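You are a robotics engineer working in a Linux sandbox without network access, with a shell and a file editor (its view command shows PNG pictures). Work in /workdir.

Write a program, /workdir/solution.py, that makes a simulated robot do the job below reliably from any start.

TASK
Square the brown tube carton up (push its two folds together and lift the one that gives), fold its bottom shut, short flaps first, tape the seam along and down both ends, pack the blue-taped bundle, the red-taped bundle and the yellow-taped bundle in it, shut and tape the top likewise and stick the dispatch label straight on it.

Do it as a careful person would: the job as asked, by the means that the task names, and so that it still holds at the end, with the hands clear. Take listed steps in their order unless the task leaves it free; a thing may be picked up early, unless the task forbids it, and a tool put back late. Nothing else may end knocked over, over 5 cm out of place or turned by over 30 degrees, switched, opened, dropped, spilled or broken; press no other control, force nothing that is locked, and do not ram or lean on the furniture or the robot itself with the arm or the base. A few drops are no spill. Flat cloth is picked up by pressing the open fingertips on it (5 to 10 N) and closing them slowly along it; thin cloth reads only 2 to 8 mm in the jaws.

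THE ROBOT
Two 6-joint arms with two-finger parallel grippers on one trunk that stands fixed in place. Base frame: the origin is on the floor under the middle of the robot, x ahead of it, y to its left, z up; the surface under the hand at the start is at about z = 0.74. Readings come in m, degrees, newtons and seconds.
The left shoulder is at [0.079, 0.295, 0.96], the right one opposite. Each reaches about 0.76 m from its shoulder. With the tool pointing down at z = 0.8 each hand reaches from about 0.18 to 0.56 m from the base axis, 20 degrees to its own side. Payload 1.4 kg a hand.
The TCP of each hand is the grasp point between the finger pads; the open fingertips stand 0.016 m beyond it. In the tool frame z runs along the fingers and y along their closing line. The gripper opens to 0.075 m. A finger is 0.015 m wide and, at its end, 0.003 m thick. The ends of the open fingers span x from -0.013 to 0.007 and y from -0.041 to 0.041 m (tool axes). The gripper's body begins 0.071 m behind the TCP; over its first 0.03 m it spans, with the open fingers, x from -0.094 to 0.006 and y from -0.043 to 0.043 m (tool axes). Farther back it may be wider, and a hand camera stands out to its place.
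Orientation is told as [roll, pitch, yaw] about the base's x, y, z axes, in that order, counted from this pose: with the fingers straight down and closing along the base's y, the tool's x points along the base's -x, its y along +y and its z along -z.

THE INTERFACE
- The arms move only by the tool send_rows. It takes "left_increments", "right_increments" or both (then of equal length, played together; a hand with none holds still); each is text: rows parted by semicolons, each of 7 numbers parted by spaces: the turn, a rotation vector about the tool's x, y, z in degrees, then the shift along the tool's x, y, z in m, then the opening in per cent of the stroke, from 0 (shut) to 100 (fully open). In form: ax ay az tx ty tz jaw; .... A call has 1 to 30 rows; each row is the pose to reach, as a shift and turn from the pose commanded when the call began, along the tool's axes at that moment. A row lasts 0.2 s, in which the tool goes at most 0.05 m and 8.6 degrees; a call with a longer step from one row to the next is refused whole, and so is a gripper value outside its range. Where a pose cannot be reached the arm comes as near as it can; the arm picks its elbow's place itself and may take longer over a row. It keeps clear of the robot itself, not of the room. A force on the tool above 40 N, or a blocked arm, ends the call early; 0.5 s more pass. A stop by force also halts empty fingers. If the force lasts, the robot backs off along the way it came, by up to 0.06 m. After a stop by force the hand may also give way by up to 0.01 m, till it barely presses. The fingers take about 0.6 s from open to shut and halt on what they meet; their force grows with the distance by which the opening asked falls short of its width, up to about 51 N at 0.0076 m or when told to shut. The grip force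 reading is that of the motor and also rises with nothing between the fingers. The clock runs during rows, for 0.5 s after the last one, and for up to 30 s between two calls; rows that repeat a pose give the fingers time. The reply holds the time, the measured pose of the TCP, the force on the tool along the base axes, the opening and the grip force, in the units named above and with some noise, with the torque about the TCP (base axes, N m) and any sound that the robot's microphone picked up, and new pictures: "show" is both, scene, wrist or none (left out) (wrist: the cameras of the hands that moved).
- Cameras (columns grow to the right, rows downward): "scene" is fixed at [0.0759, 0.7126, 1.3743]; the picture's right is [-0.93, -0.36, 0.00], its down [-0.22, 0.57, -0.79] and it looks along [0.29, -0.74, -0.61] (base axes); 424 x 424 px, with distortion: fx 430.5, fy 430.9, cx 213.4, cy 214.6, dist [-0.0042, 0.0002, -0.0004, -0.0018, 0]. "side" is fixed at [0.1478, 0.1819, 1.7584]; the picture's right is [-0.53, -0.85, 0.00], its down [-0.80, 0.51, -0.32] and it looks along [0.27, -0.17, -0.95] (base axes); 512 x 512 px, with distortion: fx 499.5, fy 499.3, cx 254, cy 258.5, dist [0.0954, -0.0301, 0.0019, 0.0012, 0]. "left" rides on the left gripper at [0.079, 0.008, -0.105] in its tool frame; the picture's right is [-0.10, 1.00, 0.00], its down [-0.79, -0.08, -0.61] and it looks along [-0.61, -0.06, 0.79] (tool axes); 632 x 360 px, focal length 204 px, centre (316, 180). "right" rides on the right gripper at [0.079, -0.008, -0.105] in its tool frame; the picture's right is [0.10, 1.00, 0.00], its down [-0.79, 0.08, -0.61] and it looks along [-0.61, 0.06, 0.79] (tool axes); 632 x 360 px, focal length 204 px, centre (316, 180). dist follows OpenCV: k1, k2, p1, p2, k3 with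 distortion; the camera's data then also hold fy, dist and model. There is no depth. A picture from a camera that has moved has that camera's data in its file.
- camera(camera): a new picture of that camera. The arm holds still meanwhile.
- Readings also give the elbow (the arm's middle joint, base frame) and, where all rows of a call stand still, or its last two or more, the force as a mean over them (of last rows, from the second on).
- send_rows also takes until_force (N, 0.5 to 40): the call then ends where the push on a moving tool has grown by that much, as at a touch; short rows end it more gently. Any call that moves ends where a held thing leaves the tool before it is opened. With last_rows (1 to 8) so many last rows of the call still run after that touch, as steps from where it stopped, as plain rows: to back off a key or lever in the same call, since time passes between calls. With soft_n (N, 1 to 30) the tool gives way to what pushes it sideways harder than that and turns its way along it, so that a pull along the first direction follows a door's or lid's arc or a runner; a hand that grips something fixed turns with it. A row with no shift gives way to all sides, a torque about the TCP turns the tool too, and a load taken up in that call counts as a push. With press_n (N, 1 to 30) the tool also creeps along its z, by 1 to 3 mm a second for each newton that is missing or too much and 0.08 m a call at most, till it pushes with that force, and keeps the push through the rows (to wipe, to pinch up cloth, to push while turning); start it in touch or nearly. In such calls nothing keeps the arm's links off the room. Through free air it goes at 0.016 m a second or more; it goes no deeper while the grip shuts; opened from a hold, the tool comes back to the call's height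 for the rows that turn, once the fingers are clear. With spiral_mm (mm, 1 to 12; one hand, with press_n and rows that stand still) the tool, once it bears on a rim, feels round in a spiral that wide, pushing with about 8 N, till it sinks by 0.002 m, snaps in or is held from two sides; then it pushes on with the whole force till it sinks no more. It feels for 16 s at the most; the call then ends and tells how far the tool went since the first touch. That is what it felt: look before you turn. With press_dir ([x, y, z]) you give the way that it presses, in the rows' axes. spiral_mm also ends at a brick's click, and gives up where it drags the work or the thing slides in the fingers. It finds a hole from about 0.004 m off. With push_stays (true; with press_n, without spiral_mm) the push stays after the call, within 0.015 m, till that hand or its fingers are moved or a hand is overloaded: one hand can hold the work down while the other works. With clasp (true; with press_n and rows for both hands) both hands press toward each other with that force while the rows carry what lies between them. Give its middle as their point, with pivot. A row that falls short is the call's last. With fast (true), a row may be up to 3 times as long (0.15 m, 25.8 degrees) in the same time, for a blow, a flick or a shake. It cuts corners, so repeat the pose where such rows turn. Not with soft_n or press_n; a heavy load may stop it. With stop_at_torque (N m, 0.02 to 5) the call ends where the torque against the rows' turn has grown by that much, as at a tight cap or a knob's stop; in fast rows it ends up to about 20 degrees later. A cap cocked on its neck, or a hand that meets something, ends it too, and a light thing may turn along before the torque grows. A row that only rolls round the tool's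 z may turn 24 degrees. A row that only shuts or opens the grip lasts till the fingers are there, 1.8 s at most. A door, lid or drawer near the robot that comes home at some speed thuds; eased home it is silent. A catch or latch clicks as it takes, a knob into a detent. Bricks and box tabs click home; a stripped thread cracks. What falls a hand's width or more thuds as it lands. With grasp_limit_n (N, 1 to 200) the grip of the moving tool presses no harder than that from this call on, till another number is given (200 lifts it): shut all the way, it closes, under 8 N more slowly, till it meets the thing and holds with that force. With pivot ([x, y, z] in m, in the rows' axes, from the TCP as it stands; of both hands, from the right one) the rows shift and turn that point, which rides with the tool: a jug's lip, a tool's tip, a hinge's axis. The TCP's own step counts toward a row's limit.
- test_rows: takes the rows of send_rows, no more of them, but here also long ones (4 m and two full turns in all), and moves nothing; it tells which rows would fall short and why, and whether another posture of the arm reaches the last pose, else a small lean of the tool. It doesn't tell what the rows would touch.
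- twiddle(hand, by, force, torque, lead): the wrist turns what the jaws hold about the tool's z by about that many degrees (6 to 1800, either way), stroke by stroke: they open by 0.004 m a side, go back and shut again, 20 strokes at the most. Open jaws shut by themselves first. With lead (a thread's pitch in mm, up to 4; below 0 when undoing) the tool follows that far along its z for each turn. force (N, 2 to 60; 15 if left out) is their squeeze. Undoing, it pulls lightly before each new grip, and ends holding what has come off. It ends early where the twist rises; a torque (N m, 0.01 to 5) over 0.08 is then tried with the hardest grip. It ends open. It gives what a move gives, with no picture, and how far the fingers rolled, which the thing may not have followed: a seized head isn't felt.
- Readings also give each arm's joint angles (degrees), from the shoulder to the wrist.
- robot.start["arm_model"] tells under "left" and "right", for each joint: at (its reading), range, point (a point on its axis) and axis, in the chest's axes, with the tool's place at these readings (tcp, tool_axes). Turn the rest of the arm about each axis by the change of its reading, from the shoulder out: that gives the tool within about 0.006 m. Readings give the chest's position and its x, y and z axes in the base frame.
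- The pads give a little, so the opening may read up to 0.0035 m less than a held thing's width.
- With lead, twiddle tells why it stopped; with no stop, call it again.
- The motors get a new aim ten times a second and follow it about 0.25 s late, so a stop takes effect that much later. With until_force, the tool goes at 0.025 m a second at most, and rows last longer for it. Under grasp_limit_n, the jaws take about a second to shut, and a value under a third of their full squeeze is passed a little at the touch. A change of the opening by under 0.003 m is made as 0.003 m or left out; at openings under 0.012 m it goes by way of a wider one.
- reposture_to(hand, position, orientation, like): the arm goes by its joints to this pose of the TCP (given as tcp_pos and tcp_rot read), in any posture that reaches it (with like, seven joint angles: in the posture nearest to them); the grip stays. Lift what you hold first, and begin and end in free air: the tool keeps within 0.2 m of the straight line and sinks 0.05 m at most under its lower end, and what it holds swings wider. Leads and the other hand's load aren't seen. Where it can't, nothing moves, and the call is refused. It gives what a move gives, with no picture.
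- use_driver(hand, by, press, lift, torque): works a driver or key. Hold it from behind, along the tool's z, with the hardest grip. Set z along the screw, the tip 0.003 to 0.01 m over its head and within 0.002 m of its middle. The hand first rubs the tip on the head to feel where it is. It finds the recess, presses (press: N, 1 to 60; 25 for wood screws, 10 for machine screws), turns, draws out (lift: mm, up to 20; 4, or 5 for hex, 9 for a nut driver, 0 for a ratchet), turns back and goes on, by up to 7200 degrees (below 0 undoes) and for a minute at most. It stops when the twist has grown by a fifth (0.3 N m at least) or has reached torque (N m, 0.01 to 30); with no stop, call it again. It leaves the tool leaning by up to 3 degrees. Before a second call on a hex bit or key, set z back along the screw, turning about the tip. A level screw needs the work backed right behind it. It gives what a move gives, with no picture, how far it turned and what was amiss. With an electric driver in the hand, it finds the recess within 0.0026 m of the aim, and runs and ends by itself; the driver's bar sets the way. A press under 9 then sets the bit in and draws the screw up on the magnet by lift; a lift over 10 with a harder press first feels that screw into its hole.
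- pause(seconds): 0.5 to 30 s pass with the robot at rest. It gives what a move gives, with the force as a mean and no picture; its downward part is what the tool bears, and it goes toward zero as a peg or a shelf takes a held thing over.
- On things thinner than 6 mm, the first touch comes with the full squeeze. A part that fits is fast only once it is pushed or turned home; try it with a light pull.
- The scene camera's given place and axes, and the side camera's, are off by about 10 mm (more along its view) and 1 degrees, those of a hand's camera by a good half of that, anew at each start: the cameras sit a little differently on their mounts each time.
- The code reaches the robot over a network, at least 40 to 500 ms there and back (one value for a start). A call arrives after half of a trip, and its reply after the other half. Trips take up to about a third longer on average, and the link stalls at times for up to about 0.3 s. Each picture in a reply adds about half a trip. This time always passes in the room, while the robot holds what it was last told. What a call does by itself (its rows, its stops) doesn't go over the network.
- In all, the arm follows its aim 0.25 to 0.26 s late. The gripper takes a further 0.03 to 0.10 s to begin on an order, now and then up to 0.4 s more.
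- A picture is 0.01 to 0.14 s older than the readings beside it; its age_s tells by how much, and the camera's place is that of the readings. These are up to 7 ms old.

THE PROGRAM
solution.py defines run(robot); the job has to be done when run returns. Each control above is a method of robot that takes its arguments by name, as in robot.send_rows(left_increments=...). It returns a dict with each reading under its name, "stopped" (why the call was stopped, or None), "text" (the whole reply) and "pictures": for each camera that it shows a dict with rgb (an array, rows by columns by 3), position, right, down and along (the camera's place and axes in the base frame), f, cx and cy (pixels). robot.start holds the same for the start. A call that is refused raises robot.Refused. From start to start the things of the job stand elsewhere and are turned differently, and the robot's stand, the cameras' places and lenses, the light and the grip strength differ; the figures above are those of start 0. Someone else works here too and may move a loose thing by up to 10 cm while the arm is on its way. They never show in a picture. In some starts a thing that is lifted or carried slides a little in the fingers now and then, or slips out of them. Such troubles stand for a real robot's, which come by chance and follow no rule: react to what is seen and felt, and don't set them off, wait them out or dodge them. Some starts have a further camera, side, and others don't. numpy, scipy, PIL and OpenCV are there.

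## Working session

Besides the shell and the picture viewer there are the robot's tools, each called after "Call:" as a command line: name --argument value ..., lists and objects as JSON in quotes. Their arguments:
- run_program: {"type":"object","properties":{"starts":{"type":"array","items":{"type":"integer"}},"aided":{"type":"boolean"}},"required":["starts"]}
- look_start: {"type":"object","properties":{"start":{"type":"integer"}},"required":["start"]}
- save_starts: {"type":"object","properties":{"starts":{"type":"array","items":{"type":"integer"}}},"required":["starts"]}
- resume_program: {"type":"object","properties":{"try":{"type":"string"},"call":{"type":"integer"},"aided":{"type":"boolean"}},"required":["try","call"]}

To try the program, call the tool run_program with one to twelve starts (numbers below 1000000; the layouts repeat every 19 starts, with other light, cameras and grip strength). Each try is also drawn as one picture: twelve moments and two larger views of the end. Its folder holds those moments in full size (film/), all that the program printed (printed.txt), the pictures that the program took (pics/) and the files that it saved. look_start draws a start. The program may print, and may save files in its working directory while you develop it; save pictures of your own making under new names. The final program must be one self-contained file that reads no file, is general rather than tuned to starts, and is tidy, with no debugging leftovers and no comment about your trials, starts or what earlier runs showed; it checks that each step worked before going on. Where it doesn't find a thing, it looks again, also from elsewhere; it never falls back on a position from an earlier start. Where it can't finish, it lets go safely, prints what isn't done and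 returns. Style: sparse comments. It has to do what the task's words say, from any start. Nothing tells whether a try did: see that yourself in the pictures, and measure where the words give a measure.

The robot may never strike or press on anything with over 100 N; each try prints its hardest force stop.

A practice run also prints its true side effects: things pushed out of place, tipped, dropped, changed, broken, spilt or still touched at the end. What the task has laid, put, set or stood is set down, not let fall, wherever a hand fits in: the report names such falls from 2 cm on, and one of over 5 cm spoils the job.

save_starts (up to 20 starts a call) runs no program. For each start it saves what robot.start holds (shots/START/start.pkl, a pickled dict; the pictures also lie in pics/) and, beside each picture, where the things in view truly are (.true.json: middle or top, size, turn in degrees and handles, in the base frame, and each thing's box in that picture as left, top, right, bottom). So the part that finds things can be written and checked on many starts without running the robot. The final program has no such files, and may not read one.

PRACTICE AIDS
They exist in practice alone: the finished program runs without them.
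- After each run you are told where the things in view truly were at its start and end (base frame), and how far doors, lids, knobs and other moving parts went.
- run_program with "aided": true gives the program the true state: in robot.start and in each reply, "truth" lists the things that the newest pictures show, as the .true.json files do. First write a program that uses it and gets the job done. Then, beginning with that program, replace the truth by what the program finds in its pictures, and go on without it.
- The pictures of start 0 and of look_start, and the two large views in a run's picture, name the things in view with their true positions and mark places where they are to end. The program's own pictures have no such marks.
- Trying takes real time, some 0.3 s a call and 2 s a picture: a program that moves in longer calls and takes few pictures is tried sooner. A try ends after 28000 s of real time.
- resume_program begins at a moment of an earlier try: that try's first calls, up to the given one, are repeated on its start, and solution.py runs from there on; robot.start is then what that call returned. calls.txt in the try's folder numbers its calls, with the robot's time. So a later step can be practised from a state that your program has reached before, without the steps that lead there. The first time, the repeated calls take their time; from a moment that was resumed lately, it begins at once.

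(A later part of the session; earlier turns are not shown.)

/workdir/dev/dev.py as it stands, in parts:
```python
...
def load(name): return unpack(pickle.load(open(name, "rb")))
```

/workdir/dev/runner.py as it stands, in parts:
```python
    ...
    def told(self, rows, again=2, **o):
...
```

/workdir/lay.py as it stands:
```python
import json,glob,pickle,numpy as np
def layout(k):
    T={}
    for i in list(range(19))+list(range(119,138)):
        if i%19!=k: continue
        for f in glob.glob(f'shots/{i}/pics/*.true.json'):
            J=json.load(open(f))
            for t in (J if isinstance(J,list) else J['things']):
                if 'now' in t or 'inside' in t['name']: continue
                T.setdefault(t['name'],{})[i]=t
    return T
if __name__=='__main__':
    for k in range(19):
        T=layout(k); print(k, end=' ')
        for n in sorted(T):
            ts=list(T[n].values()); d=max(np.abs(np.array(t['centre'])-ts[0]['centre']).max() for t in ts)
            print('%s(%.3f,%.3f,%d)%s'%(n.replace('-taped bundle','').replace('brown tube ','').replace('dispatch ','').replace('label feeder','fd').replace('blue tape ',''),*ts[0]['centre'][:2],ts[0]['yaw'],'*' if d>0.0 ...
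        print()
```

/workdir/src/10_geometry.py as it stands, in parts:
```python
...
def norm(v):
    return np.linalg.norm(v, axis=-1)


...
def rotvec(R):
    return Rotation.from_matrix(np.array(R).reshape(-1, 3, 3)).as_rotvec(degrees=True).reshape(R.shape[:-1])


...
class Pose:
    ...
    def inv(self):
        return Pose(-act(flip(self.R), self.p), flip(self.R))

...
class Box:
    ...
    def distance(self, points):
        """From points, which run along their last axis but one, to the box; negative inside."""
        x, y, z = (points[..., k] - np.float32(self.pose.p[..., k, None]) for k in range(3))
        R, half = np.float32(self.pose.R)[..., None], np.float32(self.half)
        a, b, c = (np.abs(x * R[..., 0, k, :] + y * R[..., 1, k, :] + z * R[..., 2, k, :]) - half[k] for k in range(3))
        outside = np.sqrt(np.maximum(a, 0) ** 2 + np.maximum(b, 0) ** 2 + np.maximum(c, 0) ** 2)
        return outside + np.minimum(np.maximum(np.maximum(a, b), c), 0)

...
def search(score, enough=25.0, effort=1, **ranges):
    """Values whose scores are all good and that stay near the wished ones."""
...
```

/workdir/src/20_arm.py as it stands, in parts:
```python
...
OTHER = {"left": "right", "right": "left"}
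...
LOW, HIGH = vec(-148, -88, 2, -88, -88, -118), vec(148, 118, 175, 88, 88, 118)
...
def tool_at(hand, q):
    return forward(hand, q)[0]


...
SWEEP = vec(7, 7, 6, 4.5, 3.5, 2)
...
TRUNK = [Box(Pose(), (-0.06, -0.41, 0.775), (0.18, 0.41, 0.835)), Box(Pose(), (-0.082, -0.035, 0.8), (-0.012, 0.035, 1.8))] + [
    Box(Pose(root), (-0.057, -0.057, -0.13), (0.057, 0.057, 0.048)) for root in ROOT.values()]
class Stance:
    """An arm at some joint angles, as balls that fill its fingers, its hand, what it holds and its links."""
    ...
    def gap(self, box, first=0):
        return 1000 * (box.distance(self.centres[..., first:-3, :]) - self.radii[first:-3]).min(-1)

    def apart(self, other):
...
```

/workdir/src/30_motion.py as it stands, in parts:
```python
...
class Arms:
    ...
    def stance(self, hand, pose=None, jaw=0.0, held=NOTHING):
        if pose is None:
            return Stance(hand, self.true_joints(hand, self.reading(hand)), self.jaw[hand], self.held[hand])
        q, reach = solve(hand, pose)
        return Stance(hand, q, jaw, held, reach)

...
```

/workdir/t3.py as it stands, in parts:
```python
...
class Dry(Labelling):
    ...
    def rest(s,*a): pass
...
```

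```bash
cd /workdir && ls runs/142_start59/film; ls exp | tr '\n' ' '; grep -l test_rows exp/* | head; cat dev/runner.py | head -90
```

```text
00_0s.png
01_28s.png
02_64s.png
03_85s.png
04_114s.png
05_137s.png
06_187s.png
07_223s.png
08_279s.png
09_320s.png
10_396s.png
11_422s.png
block.py cal.py e1.py e2.py e3.py e4.py e5.py e6.py e7.py e8.py e9.py f1.py f2.py f3.py f4.py flaps.py g1.py g2.py g3.py lat.py look.py r.py rule.py sq.py stand.py t1.py t2.py turn.py up.py up2.py up3.py up4.py up5.py x.py import traceback, os, re
def sp(P): return "(%.3f %.3f %.1f)" % (*P.p[:2], P.yaw)
def sc(c): return "%s%s c%.0f f%s" % (type(c).__name__[0], sp(c.at), c.corner, np.round(c.flaps).astype(int))
def tru(name):
    t = TRUTH.get(name); return "" if not t else "true(%.3f %.3f %.3f %.1f)" % (*t["centre"], t["yaw"])
BEFORE = {}
def changes():
    out = []
    for n, t in sorted(TRUTH.items()):
        if "now" in t and "back wall" not in n and "right wall" not in n: k, v = "".join(w[0] for w in n.split()[3:5]), np.array([t["now"]]); lim = 1.5
        elif "yaw" in t and "inside" not in n and "leaflet" not in n: k, v = n.split()[-1][:3] if "bundle" not in n else n[0], np.array([*np.multiply(t["centre"], 1000), 2 * t["yaw"]]); lim = 2
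        else: continue
        if k not in BEFORE or np.abs(BEFORE[k] - v).max() > lim:
            BEFORE[k] = v; out.append(k + ("%.0f" % v[0] if len(v) == 1 else "(%.0f %.0f %.0f %.0f)" % (*v[:3], v[3] / 2)))
    return " ".join(out)
def overlay(name, views, shapes):
    ims = []
    for v in views:
        im = np.uint8(np.clip((v.raw * v.gain)[..., ::-1], 0, 255)).copy()
        for col, sol in shapes:
            s = outline(v, sol)
            if len(s):
                for p in v.project(between(np.vstack(sol), s)): cv2.circle(im, tuple(np.round(p).astype(int)), 1, (0, 255, 0), -1)
        ims.append(cv2.resize(im, None, fx=360 / im.shape[0], fy=360 / im.shape[0]))
    cv2.imwrite(name + ".jpg", np.hstack(ims))
def instrument(job, robot):
    cls = type(job); last = {}
    def wrap_(name, before=None, after=None):
        f = getattr(cls, name)
        def g(self, *a, **k):
            if before: before(name, a, k)
            t = time.process_time()
            try: r = f(self, *a, **k)
            except Trouble as e:
                if not getattr(e, "seen", 0): log("%4d  TROUBLE in %s: %s" % (robot.n, name, str(e)[:60])); e.seen = 1
                raise
            if after: after(name, a, r, time.process_time() - t)
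            return r
        setattr(cls, name, g)
    def checkpoint(name, a, k):
        log("%4d %s %s  t=%.0f" % (robot.n, name.upper(), " ".join(sp(x) if isinstance(x, Pose) else getattr(x, "name", str(x)[:20]) for x in a), robot.t))
        save("ck_%d.pkl" % robot.n, state_of(job))
    def shot(name, a, r, t): last.setdefault("v", []).extend(r)
    def fresh(name, a, k): last["v"] = []
    def fitted(name, a, r, t): last["fit"] = r; last.setdefault("shares", []).append(float(round(r.share, 2)))
    def seen(name, a, r, t):
        log("%4d   %s %s %s share %s n %d %s" % (robot.n, name, r, sc(job.carton), last.pop("shares")[-8:], last["fit"].matched, tru("brown tube carton")))
        overlay("o_%04d" % robot.n, last["v"][-4:], job.carton.shapes()); save("v_%d.pkl" % robot.n, plain(last["v"]))
    def checked(name, a, r, t):
        n = {"label": "dispatch label", "tape gun": "blue tape gun"}.get(a[0].name, a[0].name.replace(" ", "-taped "))
        log("%4d   %s %s %s %s %s" % (robot.n, name, a[0].name, r, sp(job.at[a[0].name]), tru(n)))
        overlay("o_%04d" % robot.n, last["v"][-4:], a[0].shapes(job.at[a[0].name]))
    def gripped(name, a, r, t):
        th = a[0]; at = job.tool(th.hand) @ job.grips[th.name].inv(); n = {"tape gun": "blue tape gun"}.get(th.name, th.name.replace(" ", "-taped "))
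        log("%4d   grip %s %s share %.2f n %d est %s %s tilt %s" % (robot.n, th.name, np.round(r.values * (1000, 1000, 1000, 1, 1, 1), 1), r.share, r.matched, np.round(at @ vec(0, 0, 0.029 if th is GUN else 0.0175), 3), tru(n), TRUTH.get(n, {}).get("tilt")))
        overlay("o_%04d" % robot.n, last["v"][-4:], th.shapes(at))
    def result(name, a, r, t): log("%4d   %s %s" % (robot.n, name, sp(r) if isinstance(r, Pose) else (np.round(r.values, 3), round(r.share, 2)) if hasattr(r, "values") else r), tru("dispatch label") if "label" in name else "")
    adjust_ = adjust
    def adjusted(*a, **k): r = adjust_(*a, **k); last["fits"] = last.get("fits", [])[-4:] + [r]; return r
    globals()["adjust"] = adjusted; check_grip = cls.check_grip
    def regripped(self, th, *h):
        try: return check_grip(self, th, *h)
        except Trouble:
            log("%4d   fits %s" % (robot.n, [(np.round(r.values * (1000, 1000, 1000, 1, 1, 1))[::2].tolist(), round(float(r.share), 2), int(r.matched)) for r in last["fits"] if len(r.values) == 6])); save("v_%d.pkl" % robot.n, plain(last["v"])); save("ck_%d.pkl" % robot.n, state_of(job)); raise
    cls.check_grip = regripped
    wrap_("check_grip", fresh, gripped)
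    for name in ("taped", "sight_gun", "shows_inside", "label_shows", "label_in_hand"): wrap_(name, None, result)
    def planned(name, a, r, t): log("%4d   plan %s %.0f [%s] %.1fs" % (robot.n, a[0].__name__, r.ease, " ".join("%s=%.3g" % kv for kv in vars(r.c).items() if kv[0] != "ease"), t))
    def spotted(name, a, r, t): log("%4d   spot %s %.0f %.1fs" % (robot.n, sp(r[0]), r[1], t))
    send = cls.send
    def told(self, rows, again=2, **o):
        count = len(next(iter(rows.values()))); step = (CHUNK if last.get("drawing") or not TAPE_ONLY else 0) or count
        for i in range(0, count, step):
            try: send(self, {h: r[i:i + step] for h, r in rows.items()}, again, **o, **(dict(show=SHOW) if CHUNK and SHOW and not last.get("going") else {}))
            finally:
                for th in (GUN, *BUNDLES):
                    t = TRUTH.get({"tape gun": "blue tape gun"}.get(th.name, th.name.replace(" ", "-taped ")))
                    if th.name not in self.grips or not t or t["n"] != robot.n: last.pop(th.name, 0) if th.name not in self.grips else 0; continue
                    p = 1000 * (self.tool(th.hand).inv() @ np.array(t["centre"])); w = 1000 * self.width(th.hand)
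                    p0, w0 = last.setdefault(th.name, (p, w))
                    if 1.5 < abs(w - w0) < 6 or w < 10: log("%4d   SLID %s %s w%.1f -> %s w%.1f" % (robot.n, th.name, p0.round(), w0, p.round(), w)); last[th.name] = (p, w)
                if VERBOSE and last.get("drawing") and GUN.name in self.grips:
                    g, b = TRUTH["blue tape gun"], dict(TRUTH["brown tube carton"]); b["top"] = min([b["centre"] + rz(b["yaw"]) @ (0, s, 0) for s in (0.0818, -0.0818)], key=lambda p: norm(p - self.carton.at.p)); est = self.tool("right") @ self.grips[GUN.name].inv()
                    n = est.R[:, 2]; v = np.subtract(g["centre"], g["handles"][0]); v = unit(v - n * (v @ n)); R = np.column_stack([v, np.cross(n, v), n]) @ rz(-10.38)
                    F = spot(*b["top"][:2], self.carton.at.yaw + wrap(b["yaw"] - self.carton.at.yaw, 180), self.carton.frame.p[2]); G = F.inv() @ Pose(g["centre"], R); E = self.carton.frame.inv() @ est
                    hh = lambda G: np.degrees(np.arctan2(-G.R[2, 0], -G.R[0, 0]))
                    log("%4d     true %s h%.0f n%s | est %s h%.0f | f%s" % (robot.n, np.round(1000 * (G @ ROLLER)).astype(int), hh(G), np.round(np.degrees(G.R[::2, 2])).astype(int), np.round(1000 * (E @ NOSE)).astype(int), hh(E),
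                        np.round(F.R.T @ self.felt("right", self.grips[GUN.name].inv() @ NOSE), 1)), "l%s %s r%s" % (np.round(1000 * (F.inv() @ self.tool("left") @ TIP)).astype(int), np.round(F.R.T @ self.felt("left"), 1), np.round(F.R.T @ self.reply["right_force"], 1)), re.sub(r"gun\(.*?\)", "", changes()))
                elif VERBOSE and not last.get("going"):
                    log("%4d     " % robot.n + " ".join("%s%s f%s r%.0f w%.1f" % (h[0].upper(), "[%.0f %.0f %.1f]" % tuple(1000 * (self.tool(h) @ TIP)), np.round(self.felt(h), 1), norm(self.reply[h + "_force"]), 1000 * self.width(h)) for h in rows),
```

View /workdir/runs/142_start59/film.png

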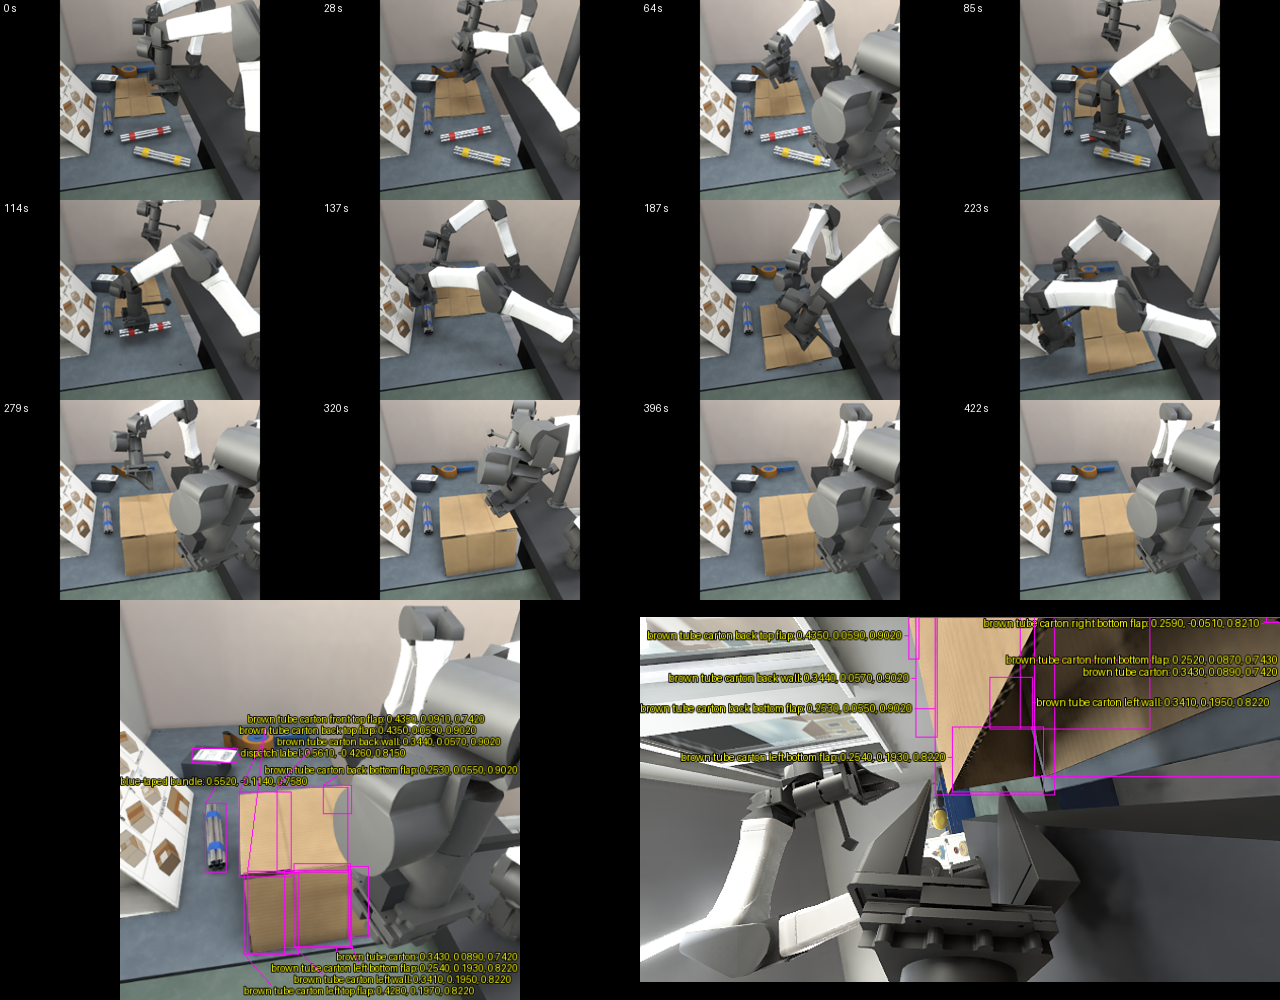

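```bash
cd /workdir && cat exp/g3.py | head -50; sed -n 90,140p dev/runner.py; cat dev/dev.py | head -60
```

```text
def run(robot):
    robot = Spy(robot); A = Arms(robot); restore(A)
    G=Pose((0.443,-0.398,0.769),rz(5)); g = G @ Pose((-0.062,-0.017,-0.006), aim(0,20)); H=g.inv()@G
    N = H@vec(0.145,-0.046,0)
    def at(x, z, h, f=(0,0,0), head=102):
        P = gunpose((x,-0.10,z), head, h) @ H.inv(); chk('right',P)
        return loaded('right', P, H, f)
    def rep(tag):
        m = A.read('right'); print(tag, 'roller', m@N, 'F', A.force('right'), A.last['stopped']); robot.camera(camera='left')
    L = Pose((0.45,0.02,0.80), tool_axes((0,-1,-1.5),(0,1,-1)))
    A.move(right=at(0.38,0.764,60,(0,0,-6)), left=L, speed=0.06)
    A.move(right=at(0.46,0.764,60,(0,0,-6)), speed=0.04); rep('back60')
    A.move(right=at(0.47,0.78,25), speed=0.1); A.move(right=at(0.48,0.764,25,(0,0,-6)), speed=0.04)
    A.move(right=at(0.44,0.764,25,(0,0,-6)), speed=0.04); rep('h25')
    A.move(right=at(0.46,0.78,70), speed=0.1); A.move(right=at(0.46,0.764,70,(0,0,-22)), speed=0.04)
    A.move(right=at(0.40,0.764,70,(0,0,-22)), speed=0.1); rep('hard')
    A.move(right=at(0.56,0.79,50), left=L.moved(0.05,0,0), speed=0.1); A.move(right=at(0.58,0.755,50,(0,0,-6)), speed=0.04)
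    A.move(right=at(0.54,0.755,50,(0,0,-6)), speed=0.04); rep('table')
                    log("%4d     " % robot.n + " ".join("%s%s f%s r%.0f w%.1f" % (h[0].upper(), "[%.0f %.0f %.1f]" % tuple(1000 * (self.tool(h) @ TIP)), np.round(self.felt(h), 1), norm(self.reply[h + "_force"]), 1000 * self.width(h)) for h in rows),
                        changes())
    cls.send = told; go = cls.go
    def going(self, *a, **k):
        last["going"] = 1
        try: go(self, *a, **k)
        finally: last["going"] = 0
    cls.go = going
    draw = cls.draw
    def drawing(self, *a, **k):
        last["drawing"] = 1
        try: return draw(self, *a, **k)
        finally: last["drawing"] = 0
    cls.draw = drawing
    for name in CHECKPOINTS:
        if hasattr(cls, name): wrap_(name, checkpoint)
    def surveyed(name, a, r, t): log("  ".join("%s %s" % (n, sp(p)) for n, p in job.at.items()))
    def keep(name, a, r, t): save("v_survey.pkl", plain(a[0]))
    def spied(name, a, r, t): save("v_survey.pkl", plain(a[1])) if "footing" not in vars(job) and a[0] is LEAFLET or a[0].name not in job.at and r is None else 0
    wrap_("survey", None, surveyed); wrap_("map_table", None, keep); wrap_("spy", None, spied); wrap_("shoot", None, shot); wrap_("fit", None, fitted); wrap_("inspect", fresh, seen); wrap_("locate", fresh, seen)
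    wrap_("check", fresh, checked); wrap_("best", None, planned); wrap_("best_spot", None, spotted); wrap_("go"); wrap_("stand_by"); wrap_("move")
TAPE_ONLY = 1
CHECKPOINTS = "lay_tape survey park open_up slide crack square stand crease trap roll_in haul flatten spread turn_gun tape shift topple put_in stick take_label lay_label wipe free_hands drag finish".split()
def run(robot):
    _, STAGES, FIRST, STATE = min(CASES, key=lambda c: abs(c[0] - robot.start['time_s']))
    robot = Spy(robot, FIRST); job = JOB(robot)
    if STATE: job.__dict__.update(unpack(pickle.loads(zlib.decompress(base64.b64decode(STATE)))))
    instrument(job, robot); t = time.process_time()
    try:
        for stage in STAGES:
            log("%4d == %s" % (robot.n, stage)); save("ck_%d.pkl" % robot.n, state_of(job)); exec(stage if "(" in stage else "job.%s()" % stage)
    except Trouble as e: print("TROUBLE", stage, e)
    except Exception: print(traceback.format_exc()[-900:])
    log("%4d END t=%.0f cpu=%.0f MB=%.0f" % (robot.n, robot.t, time.process_time() - t, __import__("resource").getrusage(0).ru_maxrss / 1e3)); save("ck_%d.pkl" % robot.n, state_of(job)); save("truth.pkl", TRUTH)


# ======================= development aids
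import pickle, time, sys, zlib, base64
np.set_printoptions(precision=3, suppress=True, linewidth=200)
TRUTH = {}
STD = ("time_s", "left_", "right_", "chest ", "left joints allow", "right joints allow", "stops so far", "taken")
class Spy:
    def __init__(self, robot, n=0):
        self.r = robot; self.start = robot.start; self.Refused = robot.Refused; self.n = n; self.t = 0; self.eat(robot.start)
    def eat(self, r):
        t = r.get("truth") or []
        if isinstance(t, dict): t = t.get("things", t)
        for x in t: TRUTH[x["name"]] = dict(x, n=self.n)
        self.t = r.get("time_s", self.t)
    def __getattr__(self, name):
        f = getattr(self.r, name)
        def g(**kw):
            self.n += 1
            try: r = f(**kw)
            except self.Refused as e: log("   <%d %s> REFUSED %s" % (self.n, name, e)); raise
            self.eat(r)
            extra = [l for l in r["text"].split("\n") if l and not l.startswith(STD)]
            if extra: log("   <%d %s> %s" % (self.n, name, " | ".join(extra)[:130]))
            return r
        return g
def log(*a):
    with open("log.txt", "a") as f: print(*a, file=f)
def show(P):
    return "(%.4f %.4f %.4f|%.1f)" % (*P.p, P.yaw)
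def state_of(job):
    return {k: v for k, v in job.__dict__.items() if k not in ("robot", "reply", "first_views", "views")}
def plain(views):
    return [{k: v for k, v in view.__dict__.items() if k not in ("rgb", "tints", "front")} for view in views]
def pack(o):
    if isinstance(o, (Pose, Box)) or type(o).__name__ in ("Carton", "Lying"): return ("@", type(o).__name__, pack(o.__dict__))
    if isinstance(o, dict): return {k: pack(v) for k, v in o.items()}
    if isinstance(o, list): return [pack(v) for v in o]
    return o
def unpack(o):
    if isinstance(o, tuple) and len(o) == 3 and isinstance(o[0], str) and o[0] == "@":
        x = object.__new__(globals()[o[1]]); x.__dict__.update(unpack(o[2])); return x
    if isinstance(o, dict): return {k: unpack(v) for k, v in o.items()}
    if isinstance(o, list): return [unpack(v) for v in o]
    return o
def save(name, o): pickle.dump(pack(o), open(name, "wb"))
def load(name): return unpack(pickle.load(open(name, "rb")))
```

```bash
cd /workdir && cat > exp/body.py <<'EOF'
def body(job):
    rng=np.random.default_rng(0); out=[]
    job.rest()
    for hand,n in (('right',330),('left',130)):
        sg=1 if hand=='right' else -1
        q=rng.uniform(LOW+6,HIGH-6,(400000,6)); q[:,0]=sg*rng.uniform(-20,125,len(q))
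        T=tool_at(hand,q); ok=(T.p[:,0]>0.1)&(T.p[:,0]<0.45)&(T.p[:,2]>0.75)&(T.p[:,2]<1.15)&(T.R[:,2,2]<0.3)&(q[:,2]>30); q=q[ok]
        other=job.stance(OTHER[hand])
        s=Stance(hand,q,50); G=np.array([s.gap(b) for b in TRUNK]); g=G.min(0); ap=np.concatenate([Stance(hand,p,50).apart(other) for p in np.array_split(q,60)])
        A=q[(g>65)&(ap>50)]; k=0
        for which,share in ((1,0.5),(0,0.4),(3 if hand=='right' else 2,0.1)):
            for b in q[(G.argmin(0)==which)&(g<-5)&(g>-25)&(ap>50)][:int(n*share)]:
                a=A[norm((A-b)*SWEEP).argmin()]; qs=np.linspace(a,b,30); jaw=float(rng.choice((0,40,70,100)))
                steps=job.told[hand].inv()@tool_at(hand,qs)
                text=";".join("%.3f %.3f %.3f %.5f %.5f %.5f %.1f"%(*t,*p,jaw) for t,p in zip(rotvec(steps.R),steps.p))
                try: r=job.robot.r.test_rows(**{hand+'_increments':text})['text']
                except job.robot.Refused as e: r='REFUSED %s'%e
                out.append((hand,qs,jaw,r))
    pickle.dump(out,open('body.pkl','wb'))
EOF
EXP=exp/body.py python3 go.py 'body(job)'
```

```text
(no output)
```

Call:
run_program --starts '[5]' --aided true

```text
start 5: the program ran to its end; ended at 112 s after 464 calls; force stops 0; side effects: none; picture: runs/143_start5/film.png
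truly, at the start (base frame, m): brown tube carton middle [0.46, -0.09, 0.742], turned -90.0 degrees; blue-taped bundle middle [0.435, 0.068, 0.758], turned 86.0 degrees; brown tube carton inside top [0.415, -0.09, 0.823], turned -90.0 degrees; red-taped bundle middle [0.426, 0.141, 0.758], turned -94.0 degrees; yellow-taped bundle middle [0.574, 0.281, 0.758], turned -51.0 degrees; dispatch label middle [0.685, -0.3, 0.815], turned -90.0 degrees; brown tube carton front bottom flap middle [0.369, -0.09, 0.742], turned to 0.0 degrees (shut 90.0, open 0.0); brown tube carton left bottom flap middle [0.373, -0.05, 0.748], turned to 0.0 degrees (shut 90.0, open 0.0); brown tube carton back bottom flap middle [0.369, -0.25, 0.751], turned to 0.0 degrees (shut 90.0, open 0.0); brown tube carton left wall middle [0.46, -0.05, 0.748], turned to 2.0 degrees (shut 90.0, open 0.0); brown tube carton back wall middle [0.46, -0.25, 0.751], turned to 178.0 degrees (shut 90.0, open 0.0); brown tube carton front top flap middle [0.551, -0.09, 0.742], turned to 0.0 degrees (shut 90.0, open 0.0); brown tube carton left top flap middle [0.547, -0.05, 0.748], turned to 0.0 degrees (shut 90.0, open 0.0); brown tube carton back top flap middle [0.551, -0.25, 0.751], turned to 0.0 degrees (shut 90.0, open 0.0); leaflet middle [0.0, 0.799, 0.873], turned 0.0 degrees
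truly, at the end (base frame, m): brown tube carton middle [0.46, -0.09, 0.742], turned -90.0 degrees; blue-taped bundle middle [0.435, 0.068, 0.758], turned 86.0 degrees; brown tube carton inside top [0.415, -0.09, 0.823], turned -90.0 degrees; red-taped bundle middle [0.426, 0.141, 0.758], turned -94.0 degrees; yellow-taped bundle middle [0.574, 0.281, 0.758], turned -51.0 degrees; dispatch label middle [0.685, -0.3, 0.815], turned -90.0 degrees; brown tube carton back bottom flap middle [0.369, -0.25, 0.751], turned to 0.0 degrees (shut 90.0, open 0.0); brown tube carton back wall middle [0.46, -0.25, 0.751], turned to 178.0 degrees (shut 90.0, open 0.0); blue tape gun middle [0.493, -0.498, 0.769], turned 5.0 degrees; brown tube carton back top flap middle [0.551, -0.25, 0.751], turned to 0.0 degrees (shut 90.0, open 0.0); brown tube carton front bottom flap middle [0.369, -0.09, 0.742], turned to 0.0 degrees (shut 90.0, open 0.0); brown tube carton left bottom flap middle [0.373, -0.05, 0.748], turned to 0.0 degrees (shut 90.0, open 0.0)
truly, parts that move: brown tube carton front bottom flap turns from 90 (shut) to 0 (open) degrees: 0 at the start, 0 to 0 on the way, 0 at the end; brown tube carton left bottom flap turns from 90 (shut) to 0 (open) degrees: 0 at the start, 0 to 0 on the way, 0 at the end; brown tube carton back bottom flap turns from 90 (shut) to 0 (open) degrees: 0 at the start, 0 to 0 on the way, 0 at the end; brown tube carton left wall turns from 90 (shut) to 0 (open) degrees: 2 at the start, 2 to 2 on the way, 2 at the end; brown tube carton back wall turns from 90 (shut) to 0 (open) degrees: 178 at the start, 178 to 178 on the way, 178 at the end; brown tube carton front top flap turns from 90 (shut) to 0 (open) degrees: 0 at the start, 0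 to 0 on the way, 0 at the end; brown tube carton left top flap turns from 90 (shut) to 0 (open) degrees: 0 at the start, 0 to 0 on the way, 0 at the end; brown tube carton back top flap turns from 90 (shut) to 0 (open) degrees: 0 at the start, 0 to 0 on the way, 0 at the end
```

```bash
cd /workdir && cat > q1.py <<'EOF'
from dry import *
import pickle,re
D=pickle.load(open('runs/143_start5/body.pkl','rb'))
print(len(D)); 
for d in D[:3]+D[200:202]: print(d[3][:420].replace('\n',' | '))
EOF
./py q1.py
```

```text
460
right hand would fall short: row 25, 26, 27, 28, 29, 30 (row 25: the arm would meet the robot's body; short by 0.005 m and 1.0 degrees; no clear posture reaches the last pose from here; it does with the tool turned by [-4.0, 12.0, 8.0] degrees about the base axes)
right hand would fall short: row 14, 15, 16, 17, 18, 19, 20, 21, 22, 23, 24, 25, 26, 27, 28, 29, 30 (row 14: the arm would meet the robot's body; short by 0.004 m and 4.0 degrees; no clear posture reaches the last pose from here; it does with the tool turned by [-3.0, 5.0, -14.0] degrees about the base axes)
right hand would fall short: row 29, 30 (row 29: the arm would meet the robot's body; short by 0.003 m and 6.0 degrees; no clear posture reaches the last pose from here; it does with the tool turned by [7.0, -13.0, 2.0] degrees about the base axes)
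right hand would fall short: row 24, 25, 26, 27, 28, 29, 30 (row 24: the arm would meet the robot's body; short by 0.006 m and 1.0 degrees; no clear posture reaches the last pose from here; it does with the tool turned by [2.0, 14.0, -4.0] degrees about the base axes)
right hand would fall short: row 25, 26, 27, 28, 29, 30 (row 25: the arm would meet the robot's body; short by 0.005 m and 1.0 degrees; no clear posture reaches the last pose from here; it does with the tool turned by [-12.0, -8.0, -4.0] degrees about the base axes)
```

```bash
cd /workdir && cat > q1.py <<'EOF'
from dry import *
import pickle,re,collections
D=pickle.load(open('runs/143_start5/body.pkl','rb'))
rows=[];C=collections.Counter()
for hand,qs,jaw,t in D:
    m=re.search(r'\(row (\d+): ([^;]*);',t)
    if not m: C['none']+=1; rows.append((hand,qs[-1],jaw,0)); continue
    C[m[2][:40]]+=1
    k=int(m[1])
    if 'body' in m[2] and k>1: rows.append((hand,(qs[k-1]+qs[k-2])/2,jaw,1))
print(C)
pickle.dump(rows,open('body_rows.pkl','wb'))
G=collections.defaultdict(list)
for hand,q,jaw,hit in rows:
    s=Stance(hand,q,jaw); d=np.array([b.distance(s.centres[:-3])-s.radii[:-3] for b in TRUNK]); i,j=np.unravel_index(d.argmin(),d.shape)
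    part='finger' if j<12 else 'hand%d'%j if j<21 else 'wrist%d'%j if j<24 else 'fore%d'%j
    G[hit,min(i,2),part].append(1000*d.min())
for k in sorted(G): print(k,len(G[k]),np.percentile(G[k],(0,25,50,75,100)).round(0))
EOF
./py q1.py
```

```text
Counter({"the arm would meet the robot's body": 286, 'none': 122, 'joint 6 at its end (1 is at the shoulder': 25, 'joint 4 at its end (1 is at the shoulder': 25, 'the arm is stretched': 1, "the arm can't take that pose from this p": 1})
(0, np.int64(0), 'finger') 5 [-13. -13.  -9.  -7.  -6.]
(0, np.int64(0), 'fore24') 1 [-19. -19. -19. -19. -19.]
(0, np.int64(0), 'hand13') 1 [-6. -6. -6. -6. -6.]
(0, np.int64(0), 'hand16') 1 [-13. -13. -13. -13. -13.]
(0, np.int64(0), 'hand20') 17 [-24. -15.  -8.  -7.  -5.]
(0, np.int64(0), 'wrist21') 1 [-7. -7. -7. -7. -7.]
(0, np.int64(1), 'fore24') 20 [-19. -11. -10.  -6.  -5.]
(0, np.int64(1), 'fore25') 2 [-17. -16. -16. -16. -16.]
(0, np.int64(1), 'fore28') 1 [-10. -10. -10. -10. -10.]
(0, np.int64(1), 'hand12') 2 [-12. -12. -12. -12. -12.]
(0, np.int64(1), 'hand13') 2 [-11.  -9.  -8.  -7.  -5.]
(0, np.int64(1), 'hand18') 2 [-12. -12. -12. -11. -11.]
(0, np.int64(1), 'hand20') 17 [-20. -13.  -9.  -8.  -5.]
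(0, np.int64(1), 'wrist21') 3 [-19. -17. -16. -11.  -7.]
(0, np.int64(1), 'wrist23') 38 [-17. -13. -11.  -8.  -5.]
(0, 2, 'fore24') 1 [-16. -16. -16. -16. -16.]
(0, np.int64(2), 'hand18') 2 [-16. -14. -11.  -8.  -6.]
(0, 2, 'hand20') 4 [-11. -11.  -8.  -6.  -6.]
(0, 2, 'wrist21') 2 [-15. -13. -11.  -9.  -8.]
(1, np.int64(0), 'finger') 88 [-21.  -2.   9.  21.  50.]
(1, np.int64(0), 'fore24') 5 [-15. -13. -12.  10.  12.]
(1, np.int64(0), 'hand12') 1 [7. 7. 7. 7. 7.]
(1, np.int64(0), 'hand13') 6 [-10.  -5.  -2.   3.  19.]
(1, np.int64(0), 'hand14') 2 [-1.  2.  5.  8. 11.]
(1, np.int64(0), 'hand16') 2 [ 3.  5.  7.  9. 10.]
(1, np.int64(0), 'hand17') 3 [-5. -4. -4.  6. 15.]
(1, np.int64(0), 'hand18') 1 [1. 1. 1. 1. 1.]
(1, np.int64(0), 'hand19') 3 [-21. -15. -10. -10.  -9.]
(1, np.int64(0), 'hand20') 36 [-26. -15.  -2.  11.  31.]
(1, np.int64(0), 'wrist21') 4 [-21. -20. -12.  -2.   3.]
(1, np.int64(0), 'wrist22') 1 [-22. -22. -22. -22. -22.]
(1, np.int64(0), 'wrist23') 1 [1. 1. 1. 1. 1.]
(1, np.int64(1), 'fore24') 45 [-22. -13.  -8.   1.  37.]
(1, np.int64(1), 'fore28') 4 [-14.   3.  11.  15.  19.]
(1, np.int64(1), 'hand12') 2 [-16. -11.  -5.  -0.   5.]
(1, np.int64(1), 'hand20') 8 [-16. -13. -11.  -9.  11.]
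(1, np.int64(1), 'wrist21') 2 [-13. -12. -12. -11. -11.]
(1, np.int64(1), 'wrist23') 45 [-24. -16. -14. -10.  21.]
(1, 2, 'finger') 2 [11. 13. 15. 17. 19.]
(1, np.int64(2), 'hand13') 1 [-5. -5. -5. -5. -5.]
(1, 2, 'hand15') 1 [-6. -6. -6. -6. -6.]
(1, np.int64(2), 'hand16') 1 [15. 15. 15. 15. 15.]
(1, 2, 'hand17') 3 [ 8.  9. 11. 17. 23.]
(1, 2, 'hand18') 1 [-23. -23. -23. -23. -23.]
(1, 2, 'hand20') 15 [-21.  -9.  -4.   3.  17.]
(1, 2, 'wrist21') 3 [-20. -19. -19.  -5.   9.]
```

```bash
cd /workdir && cat > q2.py <<'EOF'
from dry import *
import pickle
rows=pickle.load(open('body_rows.pkl','rb'))
out=[]
for hand,q,jaw,hit in rows:
    s=Stance(hand,q,jaw); d=np.array([b.distance(s.centres[:-3])-s.radii[:-3] for b in TRUNK]); i,j=np.unravel_index(d.argmin(),d.shape)
    if hit and d.min()>0.012:
        T=tool_at(hand,q); out.append((d.min(),'%s gap %.0f box%d ball%d %s jaw%.0f tcp%s z%s y%s mast %.0f'%(hand[0],1000*d.min(),i,j,s.centres[j].round(3),jaw,T.p.round(3),T.R[:,2].round(1),T.R[:,1].round(1),1000*d[1].min())))
for _,l in sorted(out)[::-1][:45]: print(l)
EOF
./py q2.py
```

```text
r gap 50 box0 ball3 [0.188 0.104 0.9  ] jaw0 tcp[0.248 0.11  0.881] z[ 0.5  0.6 -0.6] y[-0.3 -0.5 -0.8] mast 79
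r gap 48 box0 ball0 [0.146 0.111 0.89 ] jaw0 tcp[0.146 0.104 0.896] z[-0.3  0.6 -0.7] y[-0.3  0.7  0.7] mast 89
r gap 39 box0 ball0 [0.149 0.018 0.881] jaw40 tcp[0.16  0.017 0.894] z[ 0.2  0.6 -0.8] y[-0.7 -0.5 -0.5] mast 66
r gap 37 box1 ball24 [ 0.075 -0.042  1.043] jaw0 tcp[ 0.235 -0.076  0.926] z[ 0.9 -0.  -0.4] y[-0.4 -0.5 -0.8] mast 37
r gap 37 box0 ball5 [0.127 0.133 0.884] jaw70 tcp[0.229 0.132 0.914] z[ 0.7  0.6 -0.4] y[-0.1 -0.5 -0.9] mast 40
r gap 34 box1 ball24 [ 0.072 -0.038  1.045] jaw0 tcp[ 0.23  -0.064  0.919] z[ 0.9  0.  -0.4] y[-0.4 -0.5 -0.8] mast 34
l gap 33 box1 ball24 [0.062 0.073 1.022] jaw70 tcp[0.233 0.023 0.946] z[ 0.9 -0.2 -0.3] y[ 0.1 -0.7  0.7] mast 33
l gap 33 box0 ball0 [ 0.146 -0.054  0.875] jaw0 tcp[ 0.154 -0.05   0.877] z[-0.8 -0.3 -0.5] y[ 0.5 -0.8 -0.3] mast 152
l gap 31 box0 ball11 [0.151 0.041 0.878] jaw70 tcp[0.257 0.031 0.883] z[ 0.6 -0.2 -0.8] y[ 0.3 -0.9  0.4] mast 87
r gap 31 box0 ball20 [ 0.109 -0.056  0.885] jaw40 tcp[0.156 0.079 0.883] z[ 0.4  0.7 -0.6] y[-0.9  0.3 -0.2] mast 53
l gap 28 box0 ball11 [0.117 0.04  0.875] jaw100 tcp[0.221 0.031 0.912] z[ 0.7 -0.5 -0.5] y[ 0.2 -0.6  0.8] mast 51
r gap 28 box0 ball6 [ 0.154 -0.103  0.87 ] jaw40 tcp[ 0.166 -0.098  0.882] z[-0.1  0.6 -0.8] y[0.8 0.5 0.2] mast 146
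r gap 28 box0 ball0 [ 0.109 -0.009  0.87 ] jaw100 tcp[0.137 0.012 0.886] z[-0.1  0.4 -0.9] y[-0.7 -0.7 -0.2] mast 47
r gap 27 box0 ball5 [ 0.144 -0.157  0.874] jaw100 tcp[ 0.218 -0.215  0.934] z[ 0.6 -0.7 -0.4] y[-0.8 -0.5 -0.3] mast 82
r gap 27 box0 ball11 [ 0.158 -0.076  0.874] jaw100 tcp[ 0.215 -0.156  0.924] z[ 0.8 -0.4 -0.4] y[-0.4 -0.9  0.1] mast 28
r gap 26 box0 ball8 [ 0.209 -0.426  0.858] jaw0 tcp[ 0.212 -0.434  0.824] z[-0.2 -0.8 -0.6] y[ 1.  -0.3  0. ] mast 235
r gap 26 box0 ball7 [ 0.182 -0.048  0.872] jaw40 tcp[ 0.169 -0.041  0.885] z[-0.4  0.9 -0.3] y[-0.1  0.2  1. ] mast 171
r gap 25 box0 ball20 [ 0.095 -0.007  0.879] jaw100 tcp[ 0.214 -0.004  0.957] z[0.9 0.4 0. ] y[-0.3  0.8  0.5] mast 54
l gap 24 box0 ball6 [ 0.133 -0.007  0.866] jaw100 tcp[ 0.155 -0.019  0.896] z[-0.4 -0.8 -0.3] y[ 0.4 -0.5  0.7] mast 101
r gap 24 box0 ball1 [ 0.188 -0.063  0.869] jaw70 tcp[ 0.21  -0.07   0.887] z[ 0.8  0.1 -0.5] y[-0.5 -0.  -0.8] mast 31
r gap 24 box0 ball5 [ 0.16  -0.165  0.871] jaw100 tcp[ 0.268 -0.192  0.871] z[ 0.6  0.1 -0.8] y[-0.6 -0.6 -0.5] mast 164
l gap 23 box0 ball2 [0.183 0.066 0.872] jaw70 tcp[0.165 0.033 0.899] z[-0.3 -0.9 -0.3] y[-0.4  0.4 -0.8] mast 159
r gap 23 box0 ball1 [ 0.211 -0.154  0.85 ] jaw0 tcp[ 0.217 -0.154  0.84 ] z[-0.1  0.5 -0.9] y[-0.6 -0.7 -0.3] mast 190
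r gap 23 box3 ball17 [ 0.156 -0.296  0.985] jaw0 tcp[ 0.164 -0.359  0.916] z[-0.2 -0.5 -0.8] y[-0.9  0.4  0. ] mast 208
r gap 22 box0 ball0 [ 0.185 -0.137  0.864] jaw0 tcp[ 0.186 -0.144  0.87 ] z[-0.4  0.7 -0.5] y[0.3 0.7 0.7] mast 215
r gap 22 box0 ball0 [0.184 0.097 0.864] jaw0 tcp[0.185 0.09  0.87 ] z[-0.2  0.5 -0.8] y[-1.  -0.1  0.2] mast 113
r gap 22 box0 ball2 [ 0.184 -0.066  0.871] jaw100 tcp[ 0.227 -0.081  0.899] z[ 0.9  0.  -0.5] y[-0.5 -0.2 -0.9] mast 39
r gap 21 box0 ball6 [ 0.169 -0.027  0.863] jaw40 tcp[ 0.161 -0.021  0.878] z[ 0.2  0.6 -0.8] y[-0.2  0.8  0.6] mast 66
l gap 21 box0 ball6 [0.186 0.131 0.862] jaw40 tcp[0.196 0.127 0.877] z[ 0.1 -0.6 -0.8] y[ 0.5 -0.7  0.5] mast 151
r gap 21 box0 ball11 [ 0.168 -0.12   0.868] jaw70 tcp[ 0.237 -0.19   0.908] z[ 0.6 -0.6 -0.6] y[-0.5 -0.8  0.3] mast 81
l gap 21 box1 ball23 [0.046 0.026 1.043] jaw40 tcp[0.172 0.027 0.888] z[ 0.8 -0.5 -0.5] y[0.6 0.6 0.5] mast 21
l gap 21 box0 ball5 [0.17  0.281 0.868] jaw100 tcp[0.211 0.186 0.909] z[ 0.1 -0.8 -0.6] y[-1.   0.  -0.2] mast 231
r gap 21 box0 ball5 [ 0.208 -0.124  0.852] jaw0 tcp[ 0.294 -0.172  0.839] z[ 0.5 -0.1 -0.9] y[-0.6 -0.8 -0.2] mast 161
l gap 21 box0 ball11 [ 0.178 -0.067  0.868] jaw40 tcp[ 0.257 -0.057  0.933] z[ 1.  -0.1 -0.3] y[ 0.1 -0.9  0.5] mast 32
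l gap 20 box0 ball7 [0.199 0.107 0.86 ] jaw70 tcp[0.206 0.136 0.863] z[ 0.8  0.1 -0.6] y[0.2 0.9 0.5] mast 83
r gap 20 box0 ball20 [ 0.145 -0.002  0.874] jaw40 tcp[0.22  0.085 0.958] z[ 0.5  0.9 -0. ] y[-0.8  0.5  0.2] mast 112
r gap 20 box0 ball0 [0.19  0.033 0.86 ] jaw0 tcp[0.184 0.035 0.867] z[ 0.4 -0.3 -0.9] y[-0.3  0.9 -0.4] mast 57
r gap 20 box0 ball5 [ 0.167 -0.028  0.867] jaw100 tcp[ 0.247 -0.099  0.898] z[ 0.9 -0.1 -0.5] y[-0.5 -0.2 -0.8] mast 63
r gap 19 box0 ball0 [ 0.206 -0.11   0.829] jaw0 tcp[ 0.205 -0.115  0.838] z[-0.1  0.7 -0.7] y[0.7 0.6 0.5] mast 178
l gap 19 box3 ball0 [ 0.127 -0.219  0.917] jaw0 tcp[ 0.131 -0.211  0.92 ] z[-0.7 -0.7 -0.1] y[-0.3  0.4 -0.9] mast 137
r gap 19 box0 ball13 [ 0.186 -0.142  0.869] jaw0 tcp[ 0.244 -0.219  0.796] z[ 0.2 -0.  -1. ] y[-1.  -0.1 -0.2] mast 182
l gap 19 box1 ball28 [0.069 0.061 1.174] jaw0 tcp[ 0.245 -0.09   0.936] z[ 1.  -0.1 -0.1] y[ 0.1 -0.4  0.9] mast 19
r gap 18 box0 ball1 [ 0.203 -0.42   0.85 ] jaw0 tcp[ 0.194 -0.426  0.852] z[-0.5 -0.7 -0.5] y[-0.5  0.7 -0.5] mast 319
l gap 18 box0 ball20 [0.174 0.09  0.872] jaw100 tcp[0.309 0.06  0.834] z[ 0.6 -0.7 -0.5] y[-0.1  0.5 -0.8] mast 175
r gap 17 box3 ball20 [ 0.153 -0.321  0.991] jaw0 tcp[ 0.178 -0.221  0.893] z[-0.5  0.7 -0.6] y[0.1 0.7 0.7] mast 253
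```

```bash
cd /workdir && sed -i 's/s=Stance(hand,q,jaw)/s=Stance(hand,q,100)/; s/d.min()>0.012/d.min()>0.004/; s/1000\*d\[1\].min())))/1000*d[1].min())+" q%s"%q.round()))/' q2.py && ./py q2.py | head -30;  sed -i 's/s=Stance(hand,q,jaw)/s=Stance(hand,q,100)/' q1.py; ./py q1.py | grep -E "finger|hand20"
```

```text
r gap 29 box0 ball0 [0.125 0.099 0.871] jaw40 tcp[0.156 0.079 0.883] z[ 0.4  0.7 -0.6] y[-0.9  0.3 -0.2] mast 53 q[ 84.   4. 138. -13. -18.  -2.]
l gap 28 box0 ball11 [0.117 0.04  0.875] jaw100 tcp[0.221 0.031 0.912] z[ 0.7 -0.5 -0.5] y[ 0.2 -0.6  0.8] mast 51 q[-86.  -5. 156. -15.  42.  81.]
r gap 28 box0 ball0 [0.132 0.007 0.87 ] jaw40 tcp[0.16  0.017 0.894] z[ 0.2  0.6 -0.8] y[-0.7 -0.5 -0.5] mast 62 q[ 80.  -7. 140.  10.  -3. -50.]
l gap 28 box0 ball11 [0.148 0.022 0.875] jaw70 tcp[0.233 0.023 0.946] z[ 0.9 -0.2 -0.3] y[ 0.1 -0.7  0.7] mast 33 q[-89.  10. 144.  -9.  68.  83.]
r gap 28 box0 ball0 [0.147 0.094 0.87 ] jaw0 tcp[0.185 0.09  0.87 ] z[-0.2  0.5 -0.8] y[-1.  -0.1  0.2] mast 113 q[ 66.  21. 108.  26.  22. -22.]
r gap 28 box0 ball0 [ 0.109 -0.009  0.87 ] jaw100 tcp[0.137 0.012 0.886] z[-0.1  0.4 -0.9] y[-0.7 -0.7 -0.2] mast 47 q[ 79.   2. 126.  32.   8. -59.]
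r gap 27 box0 ball5 [ 0.144 -0.157  0.874] jaw100 tcp[ 0.218 -0.215  0.934] z[ 0.6 -0.7 -0.4] y[-0.8 -0.5 -0.3] mast 82 q[ 75.  22. 130.  77. -49. -10.]
r gap 27 box0 ball6 [ 0.211 -0.055  0.848] jaw40 tcp[ 0.178 -0.067  0.864] z[-0.3  0.6 -0.7] y[-1.  -0.1  0.3] mast 147 q[ 45.  -3. 140.  27.  39. -39.]
r gap 27 box0 ball5 [0.126 0.128 0.874] jaw70 tcp[0.229 0.132 0.914] z[ 0.7  0.6 -0.4] y[-0.1 -0.5 -0.9] mast 40 q[ 87.  25. 126. -29. -41. -82.]
r gap 27 box0 ball5 [ 0.149 -0.028  0.874] jaw0 tcp[ 0.235 -0.076  0.926] z[ 0.9 -0.  -0.4] y[-0.4 -0.5 -0.8] mast 37 q[ 87.  12. 135.  28. -66. -34.]
r gap 27 box0 ball11 [ 0.158 -0.076  0.874] jaw100 tcp[ 0.215 -0.156  0.924] z[ 0.8 -0.4 -0.4] y[-0.4 -0.9  0.1] mast 28 q[ 89.  21. 134.  69. -53. -45.]
l gap 26 box0 ball11 [0.148 0.051 0.873] jaw70 tcp[0.257 0.031 0.883] z[ 0.6 -0.2 -0.8] y[ 0.3 -0.9  0.4] mast 87 q[-75.   5. 138.  15.  30.  88.]
r gap 25 box0 ball5 [ 0.141 -0.016  0.872] jaw0 tcp[ 0.23  -0.064  0.919] z[ 0.9  0.  -0.4] y[-0.4 -0.5 -0.8] mast 34 q[ 87.  12. 134.  26. -63. -35.]
r gap 25 box0 ball20 [ 0.095 -0.007  0.879] jaw100 tcp[ 0.214 -0.004  0.957] z[0.9 0.4 0. ] y[-0.3  0.8  0.5] mast 54 q[ 89.   4. 165. -80. -68.  26.]
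l gap 24 box0 ball6 [ 0.133 -0.007  0.866] jaw100 tcp[ 0.155 -0.019  0.896] z[-0.4 -0.8 -0.3] y[ 0.4 -0.5  0.7] mast 101 q[-52.  -3. 159. -27. -59.  87.]
r gap 24 box0 ball5 [ 0.16  -0.165  0.871] jaw100 tcp[ 0.268 -0.192  0.871] z[ 0.6  0.1 -0.8] y[-0.6 -0.6 -0.5] mast 164 q[ 56. -21. 160.  18. -25. -80.]
r gap 23 box0 ball6 [ 0.135 -0.114  0.865] jaw40 tcp[ 0.166 -0.098  0.882] z[-0.1  0.6 -0.8] y[0.8 0.5 0.2] mast 146 q[ 26. -14. 155.  29.  36.  84.]
r gap 23 box0 ball6 [0.159 0.086 0.865] jaw0 tcp[0.146 0.104 0.896] z[-0.3  0.6 -0.7] y[-0.3  0.7  0.7] mast 89 q[ 62.  19. 114.  17.  31.  45.]
r gap 22 box0 ball2 [ 0.184 -0.066  0.871] jaw100 tcp[ 0.227 -0.081  0.899] z[ 0.9  0.  -0.5] y[-0.5 -0.2 -0.9] mast 39 q[ 86.  11. 137.  24. -62. -18.]
l gap 21 box1 ball23 [0.046 0.026 1.043] jaw40 tcp[0.172 0.027 0.888] z[ 0.8 -0.5 -0.5] y[0.6 0.6 0.5] mast 21 q[-93.  -6. 152.  -7.  51.  -8.]
l gap 21 box0 ball5 [0.17  0.281 0.868] jaw100 tcp[0.211 0.186 0.909] z[ 0.1 -0.8 -0.6] y[-1.   0.  -0.2] mast 231 q[ 18.  -1. 153.  48. -54. -54.]
l gap 21 box0 ball0 [ 0.163 -0.085  0.863] jaw0 tcp[ 0.154 -0.05   0.877] z[-0.8 -0.3 -0.5] y[ 0.5 -0.8 -0.3] mast 133 q[-56.  41.  86.  79. -57.  97.]
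r gap 20 box0 ball20 [ 0.145 -0.002  0.874] jaw40 tcp[0.22  0.085 0.958] z[ 0.5  0.9 -0. ] y[-0.8  0.5  0.2] mast 112 q[ 71.   7. 157. -73. -13.  13.]
r gap 20 box0 ball5 [ 0.167 -0.028  0.867] jaw100 tcp[ 0.247 -0.099  0.898] z[ 0.9 -0.1 -0.5] y[-0.5 -0.2 -0.8] mast 63 q[ 81.  10. 138.  24. -60. -24.]
r gap 19 box0 ball3 [0.175 0.086 0.869] jaw0 tcp[0.248 0.11  0.881] z[ 0.5  0.6 -0.6] y[-0.3 -0.5 -0.8] mast 79 q[ 78.  20. 131. -22. -21. -75.]
l gap 19 box1 ball28 [0.069 0.061 1.174] jaw0 tcp[ 0.245 -0.09   0.936] z[ 1.  -0.1 -0.1] y[ 0.1 -0.4  0.9] mast 19 q[-88.  36. 112. -15.  78.  67.]
r gap 18 box0 ball12 [ 0.201 -0.19   0.862] jaw0 tcp[ 0.193 -0.069  0.858] z[-0.7  0.7 -0.3] y[ 0.6  0.3 -0.8] mast 174 q[ 22.  45. 124.  69.  60.  82.]
l gap 18 box0 ball20 [0.174 0.09  0.872] jaw100 tcp[0.309 0.06  0.834] z[ 0.6 -0.7 -0.5] y[-0.1  0.5 -0.8] mast 175 q[-29.  17. 163. -58. -18. -64.]
r gap 17 box0 ball11 [ 0.173 -0.11   0.864] jaw70 tcp[ 0.237 -0.19   0.908] z[ 0.6 -0.6 -0.6] y[-0.5 -0.8  0.3] mast 81 q[ 77.  14. 137.  64. -46. -68.]
r gap 17 box3 ball20 [ 0.153 -0.321  0.991] jaw0 tcp[ 0.178 -0.221  0.893] z[-0.5  0.7 -0.6] y[0.1 0.7 0.7] mast 238 q[ -5.  19. 130.  72.  39. -27.]
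(0, np.int64(0), 'finger') 6 [-13. -12. -11.  -9.   6.]
(0, np.int64(0), 'hand20') 17 [-24. -15.  -8.  -7.  -5.]
(0, np.int64(1), 'hand20') 17 [-20. -13.  -9.  -8.  -5.]
(0, 2, 'hand20') 4 [-11. -11.  -8.  -6.  -6.]
(1, np.int64(0), 'finger') 106 [-21. -12.  -1.  14.  29.]
(1, np.int64(0), 'hand20') 32 [-26. -16.  -3.  11.  25.]
(1, np.int64(1), 'hand20') 8 [-16. -13. -11.  -9.  11.]
(1, 2, 'finger') 6 [-13.   4.   6.   7.  11.]
(1, 2, 'hand20') 14 [-21.  -9.  -4.   3.  17.]
```

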